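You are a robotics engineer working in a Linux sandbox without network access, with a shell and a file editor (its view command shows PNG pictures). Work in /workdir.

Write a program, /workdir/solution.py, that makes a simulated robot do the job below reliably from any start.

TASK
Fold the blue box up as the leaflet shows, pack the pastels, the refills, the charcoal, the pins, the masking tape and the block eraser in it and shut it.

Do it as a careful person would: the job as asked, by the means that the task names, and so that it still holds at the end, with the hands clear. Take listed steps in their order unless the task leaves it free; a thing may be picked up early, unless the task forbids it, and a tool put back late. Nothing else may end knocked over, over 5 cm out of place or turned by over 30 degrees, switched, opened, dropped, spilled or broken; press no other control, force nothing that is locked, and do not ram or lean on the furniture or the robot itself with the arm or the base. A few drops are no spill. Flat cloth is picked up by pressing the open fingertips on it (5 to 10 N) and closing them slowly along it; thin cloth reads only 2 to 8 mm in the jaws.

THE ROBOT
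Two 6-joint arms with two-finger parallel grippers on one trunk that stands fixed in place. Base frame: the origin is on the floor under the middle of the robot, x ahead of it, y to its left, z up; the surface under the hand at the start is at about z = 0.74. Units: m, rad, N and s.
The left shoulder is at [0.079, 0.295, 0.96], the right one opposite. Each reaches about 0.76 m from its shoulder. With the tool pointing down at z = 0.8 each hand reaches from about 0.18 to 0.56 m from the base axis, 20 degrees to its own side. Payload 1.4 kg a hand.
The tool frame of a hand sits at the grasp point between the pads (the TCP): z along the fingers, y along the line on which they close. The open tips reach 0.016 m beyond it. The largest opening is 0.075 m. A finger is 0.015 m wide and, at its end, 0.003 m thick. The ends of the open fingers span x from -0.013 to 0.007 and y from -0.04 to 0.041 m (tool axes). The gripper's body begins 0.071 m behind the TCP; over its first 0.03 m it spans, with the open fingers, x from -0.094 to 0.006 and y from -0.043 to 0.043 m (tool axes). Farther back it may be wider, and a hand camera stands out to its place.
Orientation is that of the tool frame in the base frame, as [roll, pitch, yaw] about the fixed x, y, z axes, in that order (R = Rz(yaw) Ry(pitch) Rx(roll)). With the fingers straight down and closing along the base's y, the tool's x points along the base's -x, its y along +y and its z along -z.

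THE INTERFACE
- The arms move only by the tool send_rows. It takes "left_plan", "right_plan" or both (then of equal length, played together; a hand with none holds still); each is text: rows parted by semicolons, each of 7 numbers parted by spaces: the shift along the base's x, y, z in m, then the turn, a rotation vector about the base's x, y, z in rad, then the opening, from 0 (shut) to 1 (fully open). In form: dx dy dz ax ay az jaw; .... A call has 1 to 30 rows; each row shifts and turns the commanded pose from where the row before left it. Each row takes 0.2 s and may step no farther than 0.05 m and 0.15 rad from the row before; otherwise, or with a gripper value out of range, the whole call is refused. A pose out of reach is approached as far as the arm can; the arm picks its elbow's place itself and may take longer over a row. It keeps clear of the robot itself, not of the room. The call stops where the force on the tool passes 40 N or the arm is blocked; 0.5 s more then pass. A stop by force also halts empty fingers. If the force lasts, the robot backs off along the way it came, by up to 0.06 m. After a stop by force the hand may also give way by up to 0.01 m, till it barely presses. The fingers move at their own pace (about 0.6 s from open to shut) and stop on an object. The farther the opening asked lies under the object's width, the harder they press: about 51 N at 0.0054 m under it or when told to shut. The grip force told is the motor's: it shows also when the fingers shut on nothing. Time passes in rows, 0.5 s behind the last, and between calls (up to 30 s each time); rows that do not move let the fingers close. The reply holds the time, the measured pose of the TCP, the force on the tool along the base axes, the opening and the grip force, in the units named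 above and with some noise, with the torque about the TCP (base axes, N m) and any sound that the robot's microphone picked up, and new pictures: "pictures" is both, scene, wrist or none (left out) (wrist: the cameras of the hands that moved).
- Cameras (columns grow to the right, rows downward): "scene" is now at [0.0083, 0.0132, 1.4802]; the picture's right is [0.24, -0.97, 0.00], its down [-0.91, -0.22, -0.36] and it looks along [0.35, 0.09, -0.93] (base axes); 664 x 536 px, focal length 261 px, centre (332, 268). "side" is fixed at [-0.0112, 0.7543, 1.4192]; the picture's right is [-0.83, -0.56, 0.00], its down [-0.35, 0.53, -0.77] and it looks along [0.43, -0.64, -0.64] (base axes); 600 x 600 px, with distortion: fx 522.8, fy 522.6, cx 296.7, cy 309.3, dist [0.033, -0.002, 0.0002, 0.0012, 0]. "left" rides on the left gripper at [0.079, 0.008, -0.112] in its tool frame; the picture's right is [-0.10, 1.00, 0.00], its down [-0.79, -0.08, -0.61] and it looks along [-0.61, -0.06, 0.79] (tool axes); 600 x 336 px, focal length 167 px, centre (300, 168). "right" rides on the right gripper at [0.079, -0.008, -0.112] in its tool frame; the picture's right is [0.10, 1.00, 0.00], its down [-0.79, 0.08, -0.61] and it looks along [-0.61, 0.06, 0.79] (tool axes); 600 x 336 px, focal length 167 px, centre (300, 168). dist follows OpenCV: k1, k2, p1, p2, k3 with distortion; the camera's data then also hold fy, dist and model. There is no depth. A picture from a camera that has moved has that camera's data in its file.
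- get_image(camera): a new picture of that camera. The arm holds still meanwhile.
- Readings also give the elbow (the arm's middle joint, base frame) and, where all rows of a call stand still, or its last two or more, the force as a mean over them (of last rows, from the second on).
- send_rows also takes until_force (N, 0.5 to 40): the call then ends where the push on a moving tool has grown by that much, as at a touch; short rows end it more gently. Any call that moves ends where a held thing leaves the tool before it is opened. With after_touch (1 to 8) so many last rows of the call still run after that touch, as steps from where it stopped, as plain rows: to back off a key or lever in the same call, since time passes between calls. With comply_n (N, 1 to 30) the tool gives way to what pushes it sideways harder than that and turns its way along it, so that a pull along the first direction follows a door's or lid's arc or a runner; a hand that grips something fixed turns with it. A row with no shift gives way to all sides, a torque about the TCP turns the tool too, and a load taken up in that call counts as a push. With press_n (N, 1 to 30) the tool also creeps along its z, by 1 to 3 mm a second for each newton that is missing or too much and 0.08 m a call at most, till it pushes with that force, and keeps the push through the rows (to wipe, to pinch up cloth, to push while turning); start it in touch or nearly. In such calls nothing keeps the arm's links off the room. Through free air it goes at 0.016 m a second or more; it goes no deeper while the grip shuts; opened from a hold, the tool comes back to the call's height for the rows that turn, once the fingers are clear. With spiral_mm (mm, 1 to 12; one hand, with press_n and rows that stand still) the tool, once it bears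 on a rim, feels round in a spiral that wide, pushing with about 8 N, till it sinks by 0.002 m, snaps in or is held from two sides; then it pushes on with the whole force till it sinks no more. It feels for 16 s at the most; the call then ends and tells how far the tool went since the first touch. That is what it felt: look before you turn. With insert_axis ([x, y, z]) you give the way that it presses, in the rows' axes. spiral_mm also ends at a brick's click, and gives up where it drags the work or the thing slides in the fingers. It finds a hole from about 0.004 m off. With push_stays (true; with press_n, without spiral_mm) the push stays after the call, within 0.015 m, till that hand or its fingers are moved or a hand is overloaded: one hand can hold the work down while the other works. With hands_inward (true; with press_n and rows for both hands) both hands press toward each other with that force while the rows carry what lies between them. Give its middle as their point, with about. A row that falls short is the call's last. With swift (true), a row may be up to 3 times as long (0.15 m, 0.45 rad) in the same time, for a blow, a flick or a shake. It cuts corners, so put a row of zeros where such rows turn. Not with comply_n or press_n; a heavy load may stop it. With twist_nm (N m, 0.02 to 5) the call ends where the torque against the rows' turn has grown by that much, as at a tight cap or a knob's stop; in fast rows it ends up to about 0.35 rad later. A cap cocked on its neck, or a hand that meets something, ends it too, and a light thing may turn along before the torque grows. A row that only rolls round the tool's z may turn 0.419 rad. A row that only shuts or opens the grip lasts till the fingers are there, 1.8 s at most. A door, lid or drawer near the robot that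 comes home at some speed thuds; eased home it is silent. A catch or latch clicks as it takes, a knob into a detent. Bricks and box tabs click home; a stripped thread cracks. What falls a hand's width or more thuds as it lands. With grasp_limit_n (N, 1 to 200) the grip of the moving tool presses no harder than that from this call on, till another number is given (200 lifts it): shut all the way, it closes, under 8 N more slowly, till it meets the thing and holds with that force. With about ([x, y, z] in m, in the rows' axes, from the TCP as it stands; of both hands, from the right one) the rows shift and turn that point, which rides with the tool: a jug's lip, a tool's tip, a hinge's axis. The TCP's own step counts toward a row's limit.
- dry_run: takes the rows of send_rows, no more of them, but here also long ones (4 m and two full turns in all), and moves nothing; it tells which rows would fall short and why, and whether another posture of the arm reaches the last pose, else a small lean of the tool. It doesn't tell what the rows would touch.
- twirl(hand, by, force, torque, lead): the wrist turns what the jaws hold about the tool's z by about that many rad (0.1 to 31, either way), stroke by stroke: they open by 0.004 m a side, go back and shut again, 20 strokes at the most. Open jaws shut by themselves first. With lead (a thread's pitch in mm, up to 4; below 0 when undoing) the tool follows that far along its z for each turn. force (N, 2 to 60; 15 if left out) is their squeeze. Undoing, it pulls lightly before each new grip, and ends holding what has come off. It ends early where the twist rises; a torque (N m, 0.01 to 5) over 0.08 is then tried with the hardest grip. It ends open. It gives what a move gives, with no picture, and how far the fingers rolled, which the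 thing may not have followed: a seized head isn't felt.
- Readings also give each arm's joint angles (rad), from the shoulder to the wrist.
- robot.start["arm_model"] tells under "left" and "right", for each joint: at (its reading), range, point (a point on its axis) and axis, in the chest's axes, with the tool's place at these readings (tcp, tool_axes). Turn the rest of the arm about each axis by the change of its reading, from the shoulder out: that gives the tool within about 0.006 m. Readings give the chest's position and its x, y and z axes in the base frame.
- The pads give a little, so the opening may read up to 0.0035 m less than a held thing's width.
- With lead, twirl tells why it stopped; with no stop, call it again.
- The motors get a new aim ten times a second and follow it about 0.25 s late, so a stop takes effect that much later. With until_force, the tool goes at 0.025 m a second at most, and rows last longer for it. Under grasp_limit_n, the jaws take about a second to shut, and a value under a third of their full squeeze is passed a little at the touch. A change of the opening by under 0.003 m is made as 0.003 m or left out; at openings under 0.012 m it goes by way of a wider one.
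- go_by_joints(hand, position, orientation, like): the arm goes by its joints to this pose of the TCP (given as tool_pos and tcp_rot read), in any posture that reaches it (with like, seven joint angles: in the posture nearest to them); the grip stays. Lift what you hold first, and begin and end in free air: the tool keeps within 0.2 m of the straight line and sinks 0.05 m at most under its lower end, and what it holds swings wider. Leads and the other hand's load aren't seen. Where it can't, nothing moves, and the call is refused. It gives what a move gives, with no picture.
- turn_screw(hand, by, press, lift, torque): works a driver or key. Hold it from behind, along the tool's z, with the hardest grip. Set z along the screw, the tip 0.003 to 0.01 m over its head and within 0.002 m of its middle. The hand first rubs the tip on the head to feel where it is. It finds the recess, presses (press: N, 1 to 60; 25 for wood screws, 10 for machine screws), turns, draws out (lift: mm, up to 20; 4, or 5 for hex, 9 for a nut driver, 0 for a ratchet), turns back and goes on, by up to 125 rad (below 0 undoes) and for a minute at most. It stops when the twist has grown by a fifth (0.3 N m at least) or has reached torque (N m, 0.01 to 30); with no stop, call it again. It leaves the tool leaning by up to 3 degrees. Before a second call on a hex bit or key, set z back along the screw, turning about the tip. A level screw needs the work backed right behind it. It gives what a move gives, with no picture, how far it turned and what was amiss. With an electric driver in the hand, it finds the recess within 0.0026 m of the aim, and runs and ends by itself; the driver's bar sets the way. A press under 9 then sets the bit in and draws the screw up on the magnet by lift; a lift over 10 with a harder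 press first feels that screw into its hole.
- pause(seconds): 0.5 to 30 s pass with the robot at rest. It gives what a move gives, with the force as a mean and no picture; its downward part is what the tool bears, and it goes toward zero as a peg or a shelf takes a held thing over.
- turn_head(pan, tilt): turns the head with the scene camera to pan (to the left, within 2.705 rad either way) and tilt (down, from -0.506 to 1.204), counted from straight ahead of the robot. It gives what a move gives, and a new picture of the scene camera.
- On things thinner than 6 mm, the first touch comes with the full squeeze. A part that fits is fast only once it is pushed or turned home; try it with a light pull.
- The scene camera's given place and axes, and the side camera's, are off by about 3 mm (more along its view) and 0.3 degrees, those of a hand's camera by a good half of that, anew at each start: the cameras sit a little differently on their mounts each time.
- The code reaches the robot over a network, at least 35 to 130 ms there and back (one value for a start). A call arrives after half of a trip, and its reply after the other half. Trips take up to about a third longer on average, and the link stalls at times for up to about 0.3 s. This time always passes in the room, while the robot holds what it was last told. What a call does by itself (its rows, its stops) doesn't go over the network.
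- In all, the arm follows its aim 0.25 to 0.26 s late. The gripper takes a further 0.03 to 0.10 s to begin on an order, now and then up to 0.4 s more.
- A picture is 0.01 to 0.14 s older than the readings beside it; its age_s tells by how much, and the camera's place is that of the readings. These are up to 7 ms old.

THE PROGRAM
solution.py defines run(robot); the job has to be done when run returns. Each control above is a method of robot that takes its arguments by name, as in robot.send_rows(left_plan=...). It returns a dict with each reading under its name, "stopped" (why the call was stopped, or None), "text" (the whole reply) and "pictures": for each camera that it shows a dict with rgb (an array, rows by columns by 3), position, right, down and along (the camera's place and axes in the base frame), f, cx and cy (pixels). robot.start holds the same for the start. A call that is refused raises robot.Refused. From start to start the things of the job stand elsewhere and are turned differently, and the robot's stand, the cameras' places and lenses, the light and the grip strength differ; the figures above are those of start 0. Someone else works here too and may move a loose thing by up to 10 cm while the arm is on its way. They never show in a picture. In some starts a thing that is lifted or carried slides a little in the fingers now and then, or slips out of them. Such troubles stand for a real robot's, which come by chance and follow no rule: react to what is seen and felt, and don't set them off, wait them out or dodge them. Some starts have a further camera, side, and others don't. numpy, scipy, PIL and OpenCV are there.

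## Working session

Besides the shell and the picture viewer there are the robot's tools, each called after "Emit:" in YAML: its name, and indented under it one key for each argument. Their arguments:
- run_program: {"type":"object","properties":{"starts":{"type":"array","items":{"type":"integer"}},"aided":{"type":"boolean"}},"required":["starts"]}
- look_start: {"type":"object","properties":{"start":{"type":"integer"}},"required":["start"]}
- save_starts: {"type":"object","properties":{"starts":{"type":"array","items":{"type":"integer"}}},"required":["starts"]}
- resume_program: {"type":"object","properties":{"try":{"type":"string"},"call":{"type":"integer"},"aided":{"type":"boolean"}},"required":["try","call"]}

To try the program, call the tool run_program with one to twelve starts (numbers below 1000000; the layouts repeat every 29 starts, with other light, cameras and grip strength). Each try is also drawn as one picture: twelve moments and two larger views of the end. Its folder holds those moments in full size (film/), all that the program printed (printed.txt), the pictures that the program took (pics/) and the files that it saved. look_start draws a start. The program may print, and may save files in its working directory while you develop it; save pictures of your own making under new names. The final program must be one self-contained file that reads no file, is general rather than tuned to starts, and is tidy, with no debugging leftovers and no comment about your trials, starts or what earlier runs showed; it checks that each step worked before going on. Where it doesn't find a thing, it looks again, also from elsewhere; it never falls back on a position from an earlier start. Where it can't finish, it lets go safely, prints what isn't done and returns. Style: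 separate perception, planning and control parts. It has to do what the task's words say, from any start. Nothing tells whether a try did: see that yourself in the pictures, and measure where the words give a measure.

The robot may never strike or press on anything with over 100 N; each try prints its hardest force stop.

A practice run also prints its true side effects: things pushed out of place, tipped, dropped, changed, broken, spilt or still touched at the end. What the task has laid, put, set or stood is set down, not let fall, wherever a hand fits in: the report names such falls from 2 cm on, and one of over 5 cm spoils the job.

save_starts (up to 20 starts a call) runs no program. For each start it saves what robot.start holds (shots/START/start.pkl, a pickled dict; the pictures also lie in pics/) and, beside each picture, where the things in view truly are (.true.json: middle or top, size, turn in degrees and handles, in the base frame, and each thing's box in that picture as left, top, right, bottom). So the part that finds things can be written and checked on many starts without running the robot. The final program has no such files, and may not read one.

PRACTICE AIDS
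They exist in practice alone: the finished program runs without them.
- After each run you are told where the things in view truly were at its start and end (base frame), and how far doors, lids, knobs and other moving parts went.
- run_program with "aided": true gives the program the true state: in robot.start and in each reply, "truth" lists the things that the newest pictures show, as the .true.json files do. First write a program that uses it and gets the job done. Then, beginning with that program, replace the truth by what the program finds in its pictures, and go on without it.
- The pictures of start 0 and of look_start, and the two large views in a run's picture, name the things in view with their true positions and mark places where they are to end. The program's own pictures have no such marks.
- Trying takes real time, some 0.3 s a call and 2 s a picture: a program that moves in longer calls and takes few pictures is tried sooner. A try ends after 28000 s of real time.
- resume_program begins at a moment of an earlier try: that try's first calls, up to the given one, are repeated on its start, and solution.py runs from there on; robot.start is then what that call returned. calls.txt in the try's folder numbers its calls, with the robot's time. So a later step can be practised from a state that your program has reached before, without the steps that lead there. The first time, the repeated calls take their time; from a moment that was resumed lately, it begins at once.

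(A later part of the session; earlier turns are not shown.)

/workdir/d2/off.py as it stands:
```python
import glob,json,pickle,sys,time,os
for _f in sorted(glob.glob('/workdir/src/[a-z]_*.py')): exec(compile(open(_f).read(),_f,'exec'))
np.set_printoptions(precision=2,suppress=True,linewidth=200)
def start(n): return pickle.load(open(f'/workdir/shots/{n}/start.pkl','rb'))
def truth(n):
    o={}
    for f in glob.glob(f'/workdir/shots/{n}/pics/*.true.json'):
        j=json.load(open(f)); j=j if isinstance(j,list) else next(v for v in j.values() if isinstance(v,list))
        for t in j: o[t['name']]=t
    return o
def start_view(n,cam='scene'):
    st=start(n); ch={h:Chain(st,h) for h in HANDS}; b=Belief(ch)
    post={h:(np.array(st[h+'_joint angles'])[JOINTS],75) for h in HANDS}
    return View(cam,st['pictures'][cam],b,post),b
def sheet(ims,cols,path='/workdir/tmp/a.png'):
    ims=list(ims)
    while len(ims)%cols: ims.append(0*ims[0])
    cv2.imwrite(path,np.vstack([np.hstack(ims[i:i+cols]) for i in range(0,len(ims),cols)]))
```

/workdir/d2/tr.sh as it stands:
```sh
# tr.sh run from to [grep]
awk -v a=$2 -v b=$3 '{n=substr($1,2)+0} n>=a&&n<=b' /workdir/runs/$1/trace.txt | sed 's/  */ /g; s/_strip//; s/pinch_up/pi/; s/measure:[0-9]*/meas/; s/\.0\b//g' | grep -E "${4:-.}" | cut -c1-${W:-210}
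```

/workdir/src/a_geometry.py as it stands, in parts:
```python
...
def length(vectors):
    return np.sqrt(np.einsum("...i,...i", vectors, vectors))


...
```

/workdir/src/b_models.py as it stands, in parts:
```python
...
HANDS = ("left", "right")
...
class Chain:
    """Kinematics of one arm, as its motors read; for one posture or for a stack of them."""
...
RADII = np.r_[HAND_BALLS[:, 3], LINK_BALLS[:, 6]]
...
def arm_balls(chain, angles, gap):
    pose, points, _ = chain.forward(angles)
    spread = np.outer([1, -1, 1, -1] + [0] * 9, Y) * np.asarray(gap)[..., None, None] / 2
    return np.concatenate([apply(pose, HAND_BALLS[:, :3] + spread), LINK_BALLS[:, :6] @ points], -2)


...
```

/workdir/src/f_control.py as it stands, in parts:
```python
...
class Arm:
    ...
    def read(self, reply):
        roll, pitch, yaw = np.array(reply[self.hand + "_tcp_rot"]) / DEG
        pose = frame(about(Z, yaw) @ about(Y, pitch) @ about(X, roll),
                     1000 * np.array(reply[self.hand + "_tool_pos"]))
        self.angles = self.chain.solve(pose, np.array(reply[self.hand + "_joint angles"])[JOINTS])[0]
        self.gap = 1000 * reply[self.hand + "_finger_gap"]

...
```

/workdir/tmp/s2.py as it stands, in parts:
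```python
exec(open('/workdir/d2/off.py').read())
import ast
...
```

```bash
cd /workdir; bash d2/tr.sh 066_start1 20 40;  bash d2/tr.sh 066_start1 104 118; bash d2/tr.sh 066_start1 323 425 | grep -v "see prep"
```

```text
#21 see drag:2009 l 233/233 box 417,-94,16 (err -5.1,0.1,-0.4) 
#21 Pinch near room 20 hand=right offset=0 sense=1 roll=37 
#24 see pi:2046 r 205/216 box 415,-92,16 (err -6.6,1.9,-0.2) 
#26 pi:2047 |r -148,1,3.8 -88,1,7.6 g60 F0,-1,2 |box 422,-94,742 y16 t0 
#28 pi:2047 |r -150,2,4.1 -90,2,7.1 g60 F-1,-2,2 |box 422,-94,742 y16 t0 
#30 pi:2048 |r -157,-0,-2 -97,-0,-0.2 g60 F-2,-0,28 |box 422,-94,741 y16 t0 
#31 STOP pi:2049 stopped in row 1 (right hand): the force on the tool passed its limit at 40 N (the readings are from
#32 pi:2049 |r -153,-0,0.4 -95,-1,2.8 g57.4 F2,3,8 |box 421,-94,741 y16 t0 
#32 TROUBLE Trouble stopped in row 1 (right hand): the force on the tool passed its limit at 40 N (t
#36 see meas l 140/156 box 420,-94,16 (err -1.8,-0,-0.1) nea=0/0 s0.89
#36 => @12 pi ('near',) box 420,-94,16 (err -1.8,-0,-0.1) nea=0/0
#36 Pinch near room 20 hand=right offset=0 sense=1 roll=37 
#39 see pi:2046 r 198/210 box 417,-94,16 (err -4.7,-0.2,-0.2) 
#104 see meas l 112/148 box 418,-94,16 (err -2.9,-1.1,-0.5) nea=87/88 !nfe=0/-11 !nbe=0/-11 s0.67
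#104 => @86 sweep_over ('near', np.float64(156.58514231095853), 5) box 418,-94,16 (err -2.9,-1.1,-0.5) nea=87/88 !nfe=0/-11 !nbe=0/-11
#104 STEP 1 raise the far side wall
#104 Pinch far room 20 hand=right offset=0 sense=-1 roll=44 -> 365,-75,0 by WallGrip
#107 see slide:2015 r 159/164 box 416,-93,15 (err -5.4,0.2,-0.6) 
#109 TROUBLE Trouble the wall is not between the fingers
#113 see meas r 157/175 box 417,-94,15 (err -4.1,-1.1,-0.7) far=0/0 s0.81
#113 => @104 pi ('far',) box 417,-94,15 (err -4.1,-1.1,-0.7) far=0/0
#113 Pinch far room 20 hand=right offset=0 sense=1 roll=44 -> 385,-75,0 by WallGrip
#115 see slide:2015 r 173/181 box 414,-93,16 (err -6.5,0.1,-0.5) 
#323 see meas r 161/165 box 367,-72,1 (err -3.8,-1.4,-0.5) fbe=83/82 s0.95
#323 => @296 turn_ear ('far back ear', 146) box 367,-72,1 (err -3.8,-1.4,-0.5) fbe=83/82
#323 STEP 7 lock the front wall
#323 Crack room 14 hand=right offset=-15 tilt=0 hold 0,50 -> 395,-90,8 by WallGrip
#326 see slide:2015 l 151/159 box 368,-73,1 (err -3.4,-2.2,-0.4) 
#332 see slide:2023 l 121/127 box 394,-87,8 (err -4.9,-0.1,0.1) 
#332 Crack room 13 hand=right offset=-15 tilt=0 hold 0,50 
#339 see crack:2097 r 171/171 box 396,-91,8 (err -4.3,-2.9,-0.1) 
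#341 crack:2098 |r -13,-155,25.8 -13,-172,7.6 g24.8 F-1,0,2 |l 6,60,-0.8 -7,52,-0.9 g15.4 F-7,5,26 |box 400,-88,741 y8 t0 top=1 nfe=84 nbe=84 fbe=82
#343 crack:2098 |r -14,-156,26 -14,-173,7.8 g24.8 F6,-1,-3 |box 400,-88,741 y8 t0 
#345 crack:2099 |r -19,-93,63.8 -19,-108,62.7 g14.6 F4,-1,0 |l 6,60,-1.1 -7,53,-1.2 g15.4 F-5,5,26 |box 400,-88,741 y8 t0 fro=50 top=5 inn=33 ffe=80
#347 crack:2100 |r -19,-105,62.9 g2 F2,0,1 |l 6,60,-1.1 -7,52,-1.1 g15.4 F-5,4,26 |box 400,-88,741 y8 t0 fro=54 top=3 inn=28 nea=86
#349 crack:2101 |r -18,-116,27.1 g2 F-3,-2,4 |l 6,60,-1.8 -7,52,-1.9 g15.4 F-4,4,25 |box 401,-89,741 y9 t0 fro=11 top=10 inn=105
#351 crack:2102 |r -18,-89,70.2 g2 F4,-8,13 |l 5,55,1.6 -8,47,1.6 g15.4 F-7,9,24 |box 401,-89,741 y9 t0 fro=80 top=-3 inn=0 nea=85 nfe=88
#353 crack:2104 |r -19,-61,55.6 -19,-75,53.1 g14.4 F0,-4,6 |l 5,56,1 -8,48,1 g15.4 F-5,8,26 |box 401,-89,741 y9 t0 fro=90 top=-0 inn=7 nfe=90 ffe=90
#355 crack:2106 |r -19,-75,53.4 g2 F0,-1,6 |l 5,56,1 -8,48,1 g15.4 F-5,8,26 |box 401,-89,741 y9 t0 top=-3 inn=-6
#357 crack:2107 |r -20,-109,42.8 -20,-111,43.1 g2.2 F-4,-1,1 |l 7,61,-1.4 -6,53,-1.5 g15.4 F-4,1,23 |box 401,-89,741 y9 t0 fro=52 top=9 inn=35 nfe=84 ffe=79
#359 crack:2113 |r -19,-122,18.5 g2 F0,-1,7 |l 7,60,-1.4 -6,52,-1.5 g15.4 F-4,3,25 |box 401,-89,741 y9 t0 fro=15 top=49 inn=65
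#361 crack:2115 |r -18,-103,44.6 g2 F8,3,-1 |l 7,58,0.5 -6,50,0.4 g15.4 F-5,5,24 |box 401,-89,741 y9 t0 fro=52 top=31 inn=33
#363 crack:2116 |r -13,-47,89.7 -13,-82,103.1 g37.2 F1,2,-2 |l 8,58,0.6 -6,50,0.6 g15.4 F-5,4,25 |box 401,-90,741 y9 t0 fro=40 top=25 inn=21
#368 see meas r 296/307 box 399,-92,8 (err -2.7,-2.1,-0.6) fro=34/40 top=98/25 inn=92/21 s0.95 s1.00 s0.62
#368 => @323 crack () box 399,-92,8 (err -2.7,-2.1,-0.6) fro=34/40 top=98/25 inn=92/21
#368 Crack room 14 hand=right offset=-15 tilt=0 hold 0,50 
#376 see crack:2097 r 120/129 box 399,-93,8 (err -3.5,-2.3,-0.8) 
#378 crack:2098 |r -16,-75,94.9 -16,-125,91.9 g50 F-1,0,3 |l 3,61,-3.5 -10,53,-3.5 g14.6 F-6,6,28 |box 403,-91,741 y9 t0 
#380 crack:2098 |r -16,-73,97 -16,-123,93.7 g50 F-7,-2,1 |box 403,-91,741 y9 t0 
#382 crack:2099 |r -15,-88,63.5 -15,-103,62.1 g14.4 F0,-1,-3 |l 3,61,-3.7 -9,53,-3.7 g14.6 F-8,7,28 |box 404,-92,741 y9 t0 fro=51 top=27 inn=26
#384 crack:2100 |r -15,-105,63 g2 F-1,-2,2 |l 4,61,-3.5 -9,53,-3.5 g14.6 F-7,6,26 |box 404,-92,741 y9 t0 fro=55 top=22 inn=9
#386 crack:2101 |r -15,-116,25 g2 F-3,-3,5 |l 4,61,-3.2 -8,53,-3.2 g14.6 F-6,4,27 |box 404,-92,741 y9 t0 fro=6 top=42 inn=79
#388 crack:2102 |r -14,-81,70.5 g2 F-3,-4,10 |l 3,55,1.5 -9,47,1.6 g14.6 F-6,6,27 |box 405,-92,741 y9 t0 fro=89 top=18 inn=-32 nfe=89 ffe=90
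#390 crack:2104 |r -15,-62,54.6 -15,-76,52.2 g14.4 F1,-3,10 |l 3,56,-0.7 -9,49,-0.6 g14.6 F-6,6,26 |box 405,-93,741 y9 t0 fro=87 top=24 inn=-13 ffe=89
#392 crack:2106 |r -15,-73,52.2 -15,-76,51.9 g2.2 F4,-1,7 |l 3,56,-0.7 -9,49,-0.6 g14.6 F-7,7,26 |box 405,-93,741 y9 t0 fro=89 top=16 inn=-26 ffe=90
#394 crack:2107 |r -16,-110,41.2 -16,-112,41.4 g2.2 F-1,3,-0 |l 5,61,-4 -8,54,-4 g14.6 F-7,2,25 |box 405,-93,741 y9 t0 fro=48 top=33 inn=14 nfe=84 ffe=79
#396 crack:2113 |r -15,-120,14.1 -15,-122,15.5 g2.2 F-3,-4,5 |l 5,59,-2.4 -7,52,-2.4 g14.6 F-6,3,25 |box 405,-93,741 y9 t0 fro=11 top=89 inn=29
#398 crack:2115 |r -14,-102,42.3 -14,-104,43.3 g2.2 F9,3,-1 |l 4,57,-1.8 -9,50,-1.8 g14.6 F-7,7,26 |box 405,-93,741 y9 t0 fro=51 top=55 inn=11
#400 crack:2116 |r -12,-46,89.4 -13,-81,103.1 g37.2 F2,2,-3 |l 5,58,-1.6 -8,50,-1.6 g14.6 F-6,4,25 |box 405,-93,741 y9 t0 fro=36 top=49 inn=6 nea=84
#405 see meas r 231/262 box 403,-97,8 (err -5.2,-1.2,-1) fro=49/36 top=105/49 inn=110/6 s0.76 s0.73 s0.00
#408 see meas r+l 355/388 box 403,-97,8 (err -5.2,-1.4,-0.8) fro=36/36 top=31/49 inn=28/6 s0.74 s0.67 s0.68
#408 => @368 crack () box 403,-97,8 (err -5.2,-1.4,-0.8) fro=36/36 top=31/49 inn=28/6
#408 Tuck room 20 hand=right offset=-8 tilt=10 hold 0,50 
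#415 see tuck:2124 r 202/212 box 404,-98,8 (err -4.1,-1.8,-1) 
#417 tuck:2125 |r -8,-68,80.3 1,-124,30.6 g75 F1,0,3 |l 4,56,-2 -11,54,-1.7 g14.8 F-4,3,27 |box 408,-96,741 y9 t0 
#419 tuck:2125 |r -7,-71,78.8 2,-127,29.7 g75 F2,-0,-2 |box 408,-96,741 y9 t0 
#421 tuck:2126 |r -5,-57,68.3 3,-113,19 g75 F0,0,2 |l 4,56,-1.9 -11,53,-1.6 g14.8 F-3,3,27 |box 408,-96,741 y9 t0 
#423 tuck:2127 |r -7,-20,85.4 2,-75,35.8 g75 F7,-6,-3 |l 1,53,-2.3 -13,50,-2 g14.8 F-4,9,28 |box 408,-96,741 y9 t0 fro=87 top=47 nfe=90 ffe=95
#425 tuck:2128 |r -4,-58,41 g0 F-2,2,28 |l 3,55,-2.8 -12,52,-2.5 g14.8 F-5,6,27 |box 408,-96,741 y9 t0 fro=108 top=81 inn=-10 nfe=158 ffe=158
```

```bash
cd /workdir; export OMP_NUM_THREADS=1; cat > d2/guard.py <<'E'
exec(open('/workdir/d2/off.py').read())
import ast
st=start(5); ch={h:Chain(st,h) for h in HANDS}; seen=set()
for f in sorted(glob.glob('/workdir/runs/%s*/trace.txt'%sys.argv[1])):
  for l in open(f):
    if 'SHORT' in l and '[[' in l and 'let_go' not in l:
        q=np.array(ast.literal_eval(l[l.index('[['):]))
        B=[arm_balls(ch[h],a,30) for h,a in zip(HANDS,q)]
        d=length(B[0][:,None]-B[1])-RADII[:,None]-RADII; o=np.dstack(np.unravel_index(np.argsort(d,axis=None)[:3],d.shape))[0]
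        print(f.split('/')[-2],l.split()[0],l.split()[2],l[l.index('(row'):].split(')')[0][8:],[(int(i),int(j),round(d[i,j])) for i,j in o])
E
python3 d2/guard.py 06
```

```text
066_start0 #346 turn_ear:2084  the arm would meet the other arm; short by 0.005 m and 0.087 rad [(17, 10, 12), (18, 10, 44), (12, 10, 58)]
066_start2 #228 turn_ear:2084  the arm would meet the other arm; short by 0.004 m and 0.07 rad [(17, 10, 29), (18, 10, 60), (12, 10, 74)]
```

```bash
cd /workdir; wc -l src/*; cat src/h_skills.py
```

```text
   104 src/a_geometry.py
   225 src/b_models.py
   567 src/c_perception.py
   739 src/e_planning.py
   171 src/f_control.py
   175 src/g_workcell.py
   202 src/h_skills.py
   108 src/k_job.py
  2291 total
# ======================================================================================
# Skills
# ======================================================================================

def drag(cell, grip, goal):
    """Draw the flat blank over the table."""
    cell.travel({hand: above.on(cell.box) for hand, above in zip(HANDS, grip.pair(HOVER))})
    cell.look("left")
    cell.go_both([grip.pair(8)], dwell=1)
    for hand in HANDS:
        cell.rig.settle(hand)
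    cell.go_both([grip.pair(press=6)], step=4)
    paths = {}
    for hand, pressing in zip(HANDS, grip.pair(press=6)):
        start, end = pressing.on(cell.box), pressing.on(goal)
        way = apply(end.pose, TIP) - apply(start.pose, TIP)
        force = start.force + 3.5 * way / max(length(way), 1)
        paths[hand] = [pressing.on(cell.box.toward(goal, share))._replace(force=force)
                       for share in (0.02, 0.5, 1)] + [end, end.shifted(z=12)]
    cell.rig.move(paths, step=12)
    cell.belief.expect_place((goal.x, goal.y, goal.yaw), 10)
    cell.go_both([grip.pair(HOVER + 20)], dwell=1)
    cell.look("left", reaches=(24, 14, 7, 3))


def slide(cell, grip, goal):
    """Move the box over the table by one of its walls."""
    hand = grip.hand
    cell.approach(hand, grip.pose(HOVER, 40))
    cell.place(hand, grip.pose(gap=40))
    if cell.shut(hand, grip.pose(), 25) > 14:
        raise Trouble("the wall is not between the fingers")
    path = [grip.pose().shifted(z=3).on(cell.box.toward(goal, share)) for share in np.linspace(0, 1, 6)]
    cell.rig.move({hand: path + [grip.pose().on(goal)]}, step=14, turn=0.05, dwell=1)
    cell.belief.expect_place((goal.x, goal.y, goal.yaw), 5)
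    cell.release(hand, grip.pose(gap=40), grip.pose(HOVER + 15, 40))
    cell.look(hand)


def prepare(cell, ways, shapes=(), spots=(), press=23):
    """Choose a way, slide the box if there is no room for any, and hold it down."""
    plan = cell.planner.arrange(ways, shapes, spots, press)
    if plan.grip:
        (drag if isinstance(plan.grip, Drag) else slide)(cell, plan.grip, plan.box)
        plan = cell.planner.arrange(ways, shapes, spots, press, stay=True)
    if plan.room < 0:
        raise Trouble("the arms have no room for it")
    if plan.hold:
        cell.hold_down(OTHER[plan.way.hand], plan.hold)
    return plan.way


def shapes_with(cell, *changes):
    return [cell.box.angles] + [cell.box.folded(change).angles for change in changes]


def pinch_up(cell, name):
    way = prepare(cell, pinches(name, max(cell.box.angles[name], 0)))
    hand = way.hand
    cell.approach(hand, way.above())
    cell.place(hand, way.lowered(14), way.lowered(7), rounds=2)
    cell.go(hand, way.lowered(CARD, way.PRESS), step=4)
    gap = cell.shut(hand, way.shut(), 15)
    inset = way.inset(invert(cell.box.pose) @ cell.rig.tool(hand), gap)
    cell.go(hand, *way.rolling(inset, gap), turn=0.14)
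    cell.go(hand, *way.leaving(inset, gap), sudden=True, grasp_limit_n=200)
    cell.belief.expect_angles({name: 15}, 8)


def sweep_over(cell, name, peak, seconds):
    if name in SIDES:
        spots = lattice((0, -40, 40), (50, -50, 0, 100, -100, 150))
    elif name == "flap":
        spots = lattice((0, -35, 35), (150, 100, 180))
    else:
        spots = lattice((0, -40, 40), (140, 100, 240, 50))
    way = prepare(cell, sweeps(name, cell.box.angles[name], peak),
                  shapes_with(cell, {name: 90}, {name: peak}), spots)
    hand = way.hand
    cell.approach(hand, way.above())
    cell.place(hand, way.beside(14, 3))
    cell.go(hand, way.beside(8, 0), way.at_angle(way.angle), dwell=1)
    cell.go(hand, *way.bending(), dwell=5 * seconds)
    cell.go(hand, *way.leaving())
    cell.belief.expect_angles({name: 0.57 * peak}, 8)


def turn_ear(cell, name, peak):
    side, end = np.sign(PANELS[name].hinge)
    spots = lattice((0, -50 * side, 50 * side), -end * np.array([40, 100, 150]))
    way = prepare(cell, ear_turns(name, cell.box.angles[name], peak),
                  shapes_with(cell, *({name: angle} for angle in (45, 90, 120, peak))), spots, 20)
    hand = way.hand
    cell.approach(hand, way.around(HOVER))
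    cell.place(hand, way.around(55))
    cell.place(hand, way.around())
    cell.shut(hand, way.pose(way.first, 0), 40)
    cell.go(hand, *way.turning(way.first, peak), dwell=20)
    cell.go(hand, *way.turning(peak, 88))
    cell.release(hand, way.pose(88, 22), way.pose(88, 22, HOVER))
    cell.belief.expect_angles({name: 85}, 8)


def strip_angles(cell):
    return tuple(cell.box.angles[name] for name in STRIP)


def crack_strip(cell):
    way = prepare(cell, cracks(strip_angles(cell)), shapes_with(cell), lattice((0, -40, 40), (35, 50)))
    hand, approach = way.hand, way.approach()
    cell.approach(hand, approach[0])
    cell.place(hand, approach[1])
    cell.go(hand, *approach[2:], way.along(way.TAKEN, 12, 14), step=12, dwell=1)
    cell.shut(hand, way.along(way.TAKEN, 12), 200)
    cell.go(hand, *way.bending(way.TAKEN, (16, 8, 104), 12, 250), dwell=5)
    cell.go(hand, *way.bending((16, 8, 104), (85, 0, -10), 12, -60))
    for lap in (-6, -4, -2):
        cell.go(hand, *[way.along(way.UPRIGHT, 2, 14, force=(3, 0))] * 3,
                way.along(way.UPRIGHT, lap, 14, force=(3, 0)), sudden=True, dwell=1)
        cell.shut(hand, way.along(way.UPRIGHT, lap, force=(3, 0)), 200)
        cell.go(hand, *way.bending(way.UPRIGHT, (58, 35, 0), lap, 380), dwell=1)
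        if way.bend(invert(cell.box.pose) @ cell.rig.tool(hand)) > 20:
            break
        cell.go(hand, *way.bending((58, 35, 0), way.UPRIGHT, lap, 0))
    else:
        raise Trouble("the wall top does not bend")
    cell.go(hand, *way.bending((58, 35, 0), (45, 75, 0), lap, 300),
            *way.bending((45, 75, 0), (16, 112, 0), lap, 250), dwell=15)
    cell.go(hand, *way.bending((16, 112, 0), (55, 60, 0), lap, 50))
    cell.release(hand, *(way.along((50, 62, 0), beyond, 25).opened(37) for beyond in (lap, 60)))
    cell.belief.expect_angles(dict(zip(STRIP, (40, 53, 17))), 6)


def tuck_strip(cell):
    shapes = shapes_with(cell, *(dict(zip(STRIP, (90, angle, angle))) for angle in (45, 90)))
    way = prepare(cell, tucks(strip_angles(cell)), shapes, lattice((0, -40, 40), (35, 50)))
    hand, clicks = way.hand, cell.rig.clicks
    cell.approach(hand, way.start().shifted(0, -25, 45))
    cell.place(hand, way.start().shifted(0, -14, 12))
    cell.go(hand, way.start(), dwell=1)
    cell.go(hand, *way.raising(), step=12)
    cell.go(hand, *way.rolling(), step=12, dwell=2)
    cell.shut(hand, way.clamp(26), 35)
    for grip, height in ((15, 22), (22, 16)):
        if cell.rig.clicks < clicks + 2:
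            cell.shut(hand, way.clamp(height + 4, 5), grip)
            cell.go(hand, way.clamp(height + 2, grip + 5), way.clamp(height - 2, grip + 10), step=2, dwell=2)
    cell.release(hand, way.clamp(18).opened(37), way.clamp(86).opened(37))
    cell.belief.expect_angles(dict(zip(STRIP, (89.5, 81, 98))), 6)


def hold_front_wall(cell, way):
    cell.approach("right", way.holding(HOVER + 12, 35))
    cell.place("right", way.holding(gap=35))
    if not 4 < cell.shut("right", way.holding(), 200) < 14:
        raise Trouble("the front wall is not between the fingers")
    cell.hold("right", way.holding(force=(0, -8)))


def lift_lid(cell):
    way = prepare(cell, lid_ways(LidLift, cell.box.angles, (25, 15, 35)))
    hold_front_wall(cell, way)
    cell.approach("left", way.pose(way.back, 75, 30))
    cell.place("left", way.pose(way.back, gap=30))
    cell.shut("left", way.pose(way.back), 25)
    cell.go("left", *(way.pose(back, pull=1.3) for back in np.linspace(way.back, 50, 8)[1:]), dwell=3)
    cell.go("left", *map(way.pose, (41, 32, 24)))
    cell.release("left", way.pose(24, gap=30), way.pose(24, 65, 30))
    cell.belief.expect_angles({"back": 22}, 8)


def push_lid_up(cell):
    way = prepare(cell, lid_ways(LidPush, cell.box.angles, (25, 15, 35)))
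    hold_front_wall(cell, way)
    cell.approach("left", way.keys()[0])
    cell.place("left", way.pose(way.back, 30))
    cell.go("left", *(way.pose(back, push=1.3) for back in np.linspace(way.back, 94, 10)), dwell=15)
    cell.go("left", *map(way.pose, (80, 65, 50)), way.pose(48, 25), way.keys()[-1])
    cell.belief.expect_angles({"back": 39}, 8)


def close_lid(cell):
    way = prepare(cell, lid_ways(LidClose, cell.box.angles, (0, 10)))
    hold_front_wall(cell, way)
    cell.approach("left", way.start())
    cell.place("left", way.spanning(way.back, way.lid, out=12))
    cell.holds.clear()
    cell.go_both(way.raising(), step=15)
    cell.go_both(way.handing_over(), dwell=1)
    cell.go_both(way.lowering(), step=10, dwell=1)
    cell.place("right", *way.withdrawing())
    cell.belief.expect_angles({"back": 88, "lid": way.AJAR, "flap": way.flap}, 4)
    cell.look("right", 6)
    way = replace(way, flap=cell.box.angles["flap"])
    cell.go_both([way.ready()], dwell=1)
    for hand in HANDS:
        cell.rig.settle(hand)
    cell.go_both(way.tucking(), step=8, dwell=1)
    cell.go_both(way.pressing(), step=10, dwell=1)
    cell.go_both([(way.spanning(90, 90).shifted(0, 15, 30).opened(OPEN), way.pointing((-110, 90)))])
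    cell.belief.expect_angles({"back": 89, "lid": 91, "flap": 88}, 5)
```

```bash
cd /workdir; cat src/k_job.py; cat src/g_workcell.py
```

```text
# ======================================================================================
# The job
# ======================================================================================

def attempt(cell, ranges, skill, *arguments):
    """Try a skill; then, with the hands off, see how the creases that it moves have come to rest."""
    try:
        skill(cell, *arguments)
        cell.unhold()
    except Trouble as trouble:
        cell.let_go()
        if isinstance(trouble, Lost):
            cell.find_box(ranges=ranges)
    try:
        cell.measure(ranges)
    except Trouble:
        cell.let_go()


def lift_panel(cell, name, enough=12):
    for _ in range(7):
        if cell.box.angles[name] >= enough:
            return True
        attempt(cell, {name: (0, 48, 8)}, pinch_up, name)
    return cell.box.angles[name] >= 0.75 * enough


def raise_panel(cell, name, peak, seconds, wanted, enough):
    """Bend a panel so far that it comes to rest at about the wanted angle."""
    for _ in range(4):
        if not lift_panel(cell, name):
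            return False
        attempt(cell, {name: (0, 110, 10)}, sweep_over, name, peak, seconds)
        angle = cell.box.angles[name]
        if angle >= enough:
            return True
        if angle > wanted - 25:
            peak = min(peak + (wanted - angle) / 0.6, 166)
    return cell.box.angles[name] >= enough - 6


def fold_ear(cell, name):
    for peak in (146, 152, 158):
        attempt(cell, {name: (-10, 110, 10)}, turn_ear, name, peak)
        if cell.box.angles[name] >= 72:
            return True
    return False


def lock_front_wall(cell):
    ranges = dict(zip(STRIP, [(0, 90, 15), (9, 81, 36), (8, 98, 18)]))
    tucked = 0
    for _ in range(9):
        front, top, inner = strip_angles(cell)
        if front < 15 and inner < 14:
            lift_panel(cell, "inner", 17)
        if top + inner < 52 or tucked == 2:
            attempt(cell, ranges, crack_strip)
            tucked = 0
        else:
            attempt(cell, ranges, tuck_strip)
            tucked += 1
        if is_locked(cell.box.angles):
            return True
    return False


def raise_back_wall(cell):
    ranges = {"back": (0, 60, 10), "flap": (40, 90, 10)}
    for _ in range(6):
        attempt(cell, ranges, lift_lid if cell.box.angles["back"] < 15 else push_lid_up)
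        if cell.box.angles["back"] >= 33:
            return True
    return False


def shut_box(cell):
    ranges = {"back": (30, 90, 15), "lid": (0, 96, 12)}
    for _ in range(5):
        attempt(cell, ranges, close_lid)
        if cell.box.angles["back"] + cell.box.angles["lid"] > 172:
            return True
    return False


STEPS = [
    *((f"raise the {side} side wall", raise_panel, side, 149, 5, 87, 83) for side in SIDES),
    ("lift the inner wall", lift_panel, "inner", 17),
    *((f"turn in the {side} {end} ear", fold_ear, f"{side} {end} ear")
      for end in ("front", "back") for side in SIDES),
    ("lock the front wall", lock_front_wall),
    *((f"fold the {side} lid wing", raise_panel, f"{side} wing", 152, 5, 89, 85) for side in SIDES),
    ("fold the lid flap", raise_panel, "flap", 136, 0, 66, 56),
    ("raise the back wall", raise_back_wall),
    ("shut the lid", shut_box)]


def run(robot):
    cell, left = Workcell(robot), list(STEPS)
    try:
        cell.get_ready()
        while left and left[0][1](cell, *left[0][2:]):
            del left[0]
        cell.park(*HANDS)
    except (Trouble, Unfinished) as reason:
        print("Stopped:", reason)
        cell.let_go()
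    print("Not done: " + "; ".join(step[0] for step in left) if left else "The box is packed and shut.")
class Lost(Trouble):
    """The box is not where it was last seen."""


class Unfinished(Exception):
    """The job cannot go on."""


class Workcell:
    """Ties looking, planning and moving together.  Its waypoints are in the box frame."""

    def __init__(self, robot):
        self.rig = Rig(robot)
        self.belief = self.rig.belief
        self.ground = None
        self.hand_cameras = {}      # in the tool frame, each with its pixels that the fingers leave free
        self.holds = {}             # the waypoint with which a hand holds the box

    @property
    def box(self):
        return self.belief.box

    @property
    def planner(self):
        return Planner(self.belief, self.ground)

    # ---- moving

    def go(self, hand, *waypoints, **options):
        """A hand that holds the box meanwhile leans against what the other one pushes."""
        paths = {hand: [waypoint.on(self.box) for waypoint in waypoints]}
        for holder, hold in self.holds.items():
            paths.setdefault(holder, [
                hold._replace(pose=self.rig.aim(holder), force=hold.force - waypoint.force * [0.8, 0.8, 0])
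                for waypoint in paths[hand]])
        self.rig.move(paths, **options)

    def go_both(self, pairs, **options):
        self.rig.move({hand: [waypoint.on(self.box) for waypoint in path]
                       for hand, path in zip(HANDS, zip(*pairs))}, **options)

    def place(self, hand, *waypoints, rounds=1, within=1.2):
        """Go through free air and come to rest right on the last waypoint."""
        self.go(hand, *waypoints, dwell=1)
        self.rig.settle(hand, rounds, within)

    def shut(self, hand, waypoint, force):
        self.go(hand, waypoint, sudden=True, dwell=4, grasp_limit_n=force)
        return self.rig.arms[hand].gap

    def release(self, hand, waypoint, *onward):
        self.go(hand, *[waypoint] * 3, *onward, sudden=True, grasp_limit_n=200)

    def travel(self, goals):
        """To these waypoints, given in the base frame, by the joints."""
        self.rig.swing({hand: self.planner.route(hand, self.rig.postures(),
                                                 self.rig.readings_for(hand, goal.pose), goal.gap)
                        for hand, goal in goals.items()}, goals)

    def park(self, *hands):
        for hand in hands:
            if length(difference(self.rig.tool(hand), PARKED[hand].pose)[:3]) > 40:
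                self.travel({hand: PARKED[hand]})

    def approach(self, hand, waypoint):
        """Bring a hand near its work and see from there how the box lies."""
        if OTHER[hand] not in self.holds:
            self.park(OTHER[hand])
        self.travel({hand: waypoint.on(self.box)})
        self.look(hand)

    def hold(self, hand, waypoint):
        self.go(hand, waypoint, step=4)
        self.holds[hand] = waypoint.on(self.box)

    def hold_down(self, hand, waypoint):
        self.approach(hand, waypoint.shifted(z=HOVER))
        self.place(hand, waypoint.shifted(z=7))
        self.hold(hand, waypoint)

    def unhold(self):
        for hand in list(self.holds):
            self.park(OTHER[hand])
            del self.holds[hand]
            here = self.rig.here(hand)
            here = here.opened(here.gap or 35)
            self.rig.move({hand: [here] * 3 + [here.shifted(z=8), here.shifted(z=HOVER - 7)]},
                          sudden=True, grasp_limit_n=200)

    def let_go(self):
        """Loosen the fingers and draw the hands out, wherever they are."""
        holders, self.holds = self.holds, {}
        for hand in sorted(HANDS, key=lambda hand: hand in holders):
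            for _ in range(3):
                here = self.rig.here(hand).opened(min(self.rig.arms[hand].gap + 18, OPEN))
                if here.pose[2, 3] > TABLE + 220:
                    break
                out = here.shifted(*(-40 * here.pose[:3, 2]))
                try:
                    self.rig.move({hand: [here] * 3 + [out, out.shifted(z=40)]},
                                  step=20, sudden=True, grasp_limit_n=200)
                    self.park(hand)
                    break
                except Trouble:
                    continue

    # ---- looking

    def view(self, name):
        picture = self.rig.call("get_image", camera=name)["pictures"][name]
        return View(name, picture, self.belief, self.rig.postures())

    def observe(self, views, **options):
        fit = observe_box(self.belief, views, **options)
        for arm in self.rig.arms.values():
            arm.goal = None
        return fit

    def look(self, hand, spread=3, **options):
        self.belief.loosen(spread)
        if self.observe([self.view(hand)], **options).refuted:
            raise Lost("the box is not where it was")

    def find_box(self, swing=30, ranges=None):
        """Search the whole table with the head camera."""
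        self.park(*HANDS)
        for pan in (0, 0.3, -0.3):
            self.rig.call("turn_head", pan=pan, tilt=1.1)
            view = self.view("scene")
            place = locate_box(view, self.box, self.box.yaw + np.arange(-swing, swing + 1, 3))
            if place:
                self.belief.expect_place(place, 8)
                self.observe([view], ranges=ranges)
                return view
        raise Unfinished("the box is nowhere to be seen")

    def measure(self, ranges):
        """Find the angles of some creases, and the place of the box, with the hands off it."""
        for search in (False, True):
            if search:
                self.find_box(ranges=ranges)
            views = []
            for _, hand, waypoint in self.planner.lookouts(ranges, self.hand_cameras):
                self.park(OTHER[hand])
                self.travel({hand: waypoint})
                views.append(self.view(hand))
                self.belief.loosen(5)
                fit = self.observe(views, ranges=ranges)
                if fit.support() > 0.7 and all(fit.support(name) > 0.5 for name in ranges):
                    return
            if views and fit.support() > 0.6:
                return

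    def get_ready(self):
        """Find the blank and the free table, and learn how the hands lie off their readings."""
        self.rig.swing({hand: [self.rig.readings_for(hand, PARKED[hand].pose)] for hand in HANDS}, PARKED)
        self.belief.expect_place((450, -50, 0), 100)
        self.ground = survey_ground(self.find_box(swing=75), self.box)
        for number, (u, v, height, tilt, turn) in enumerate(
                [(-20, 132, 120, 15, 0), (-60, 108, 80, 30, 40), (10, 144, 70, 20, -35)]):
            goals = {}
            for hand in HANDS:
                point = apply(self.box.pose, [u, 40 + v * SIDE[hand], height])
                aimed = hand_at(point, self.belief.chains[hand].bearing(point), tilt).pose
                spun = twisted(np.r_[ZERO, aimed[:3, 2] * turn * SIDE[hand] * DEG], point) @ aimed
                goals[hand] = Waypoint(spun, OPEN)
            self.rig.swing({hand: [self.rig.readings_for(hand, goals[hand].pose)] for hand in HANDS}, goals)
            views = [self.view(hand) for hand in HANDS]
            for view in views:
                angles = self.rig.arms[view.name].angles
                observe_fingers(self.belief, view, angles)
                mount = invert(self.belief.chains[view.name].forward(angles)[0]) @ view.told.pose
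                self.hand_cameras.setdefault(view.name, (replace(view.told, pose=mount), view.free))
            self.observe(views, reaches=(8, 4) if number else (25, 15, 8, 4))
```

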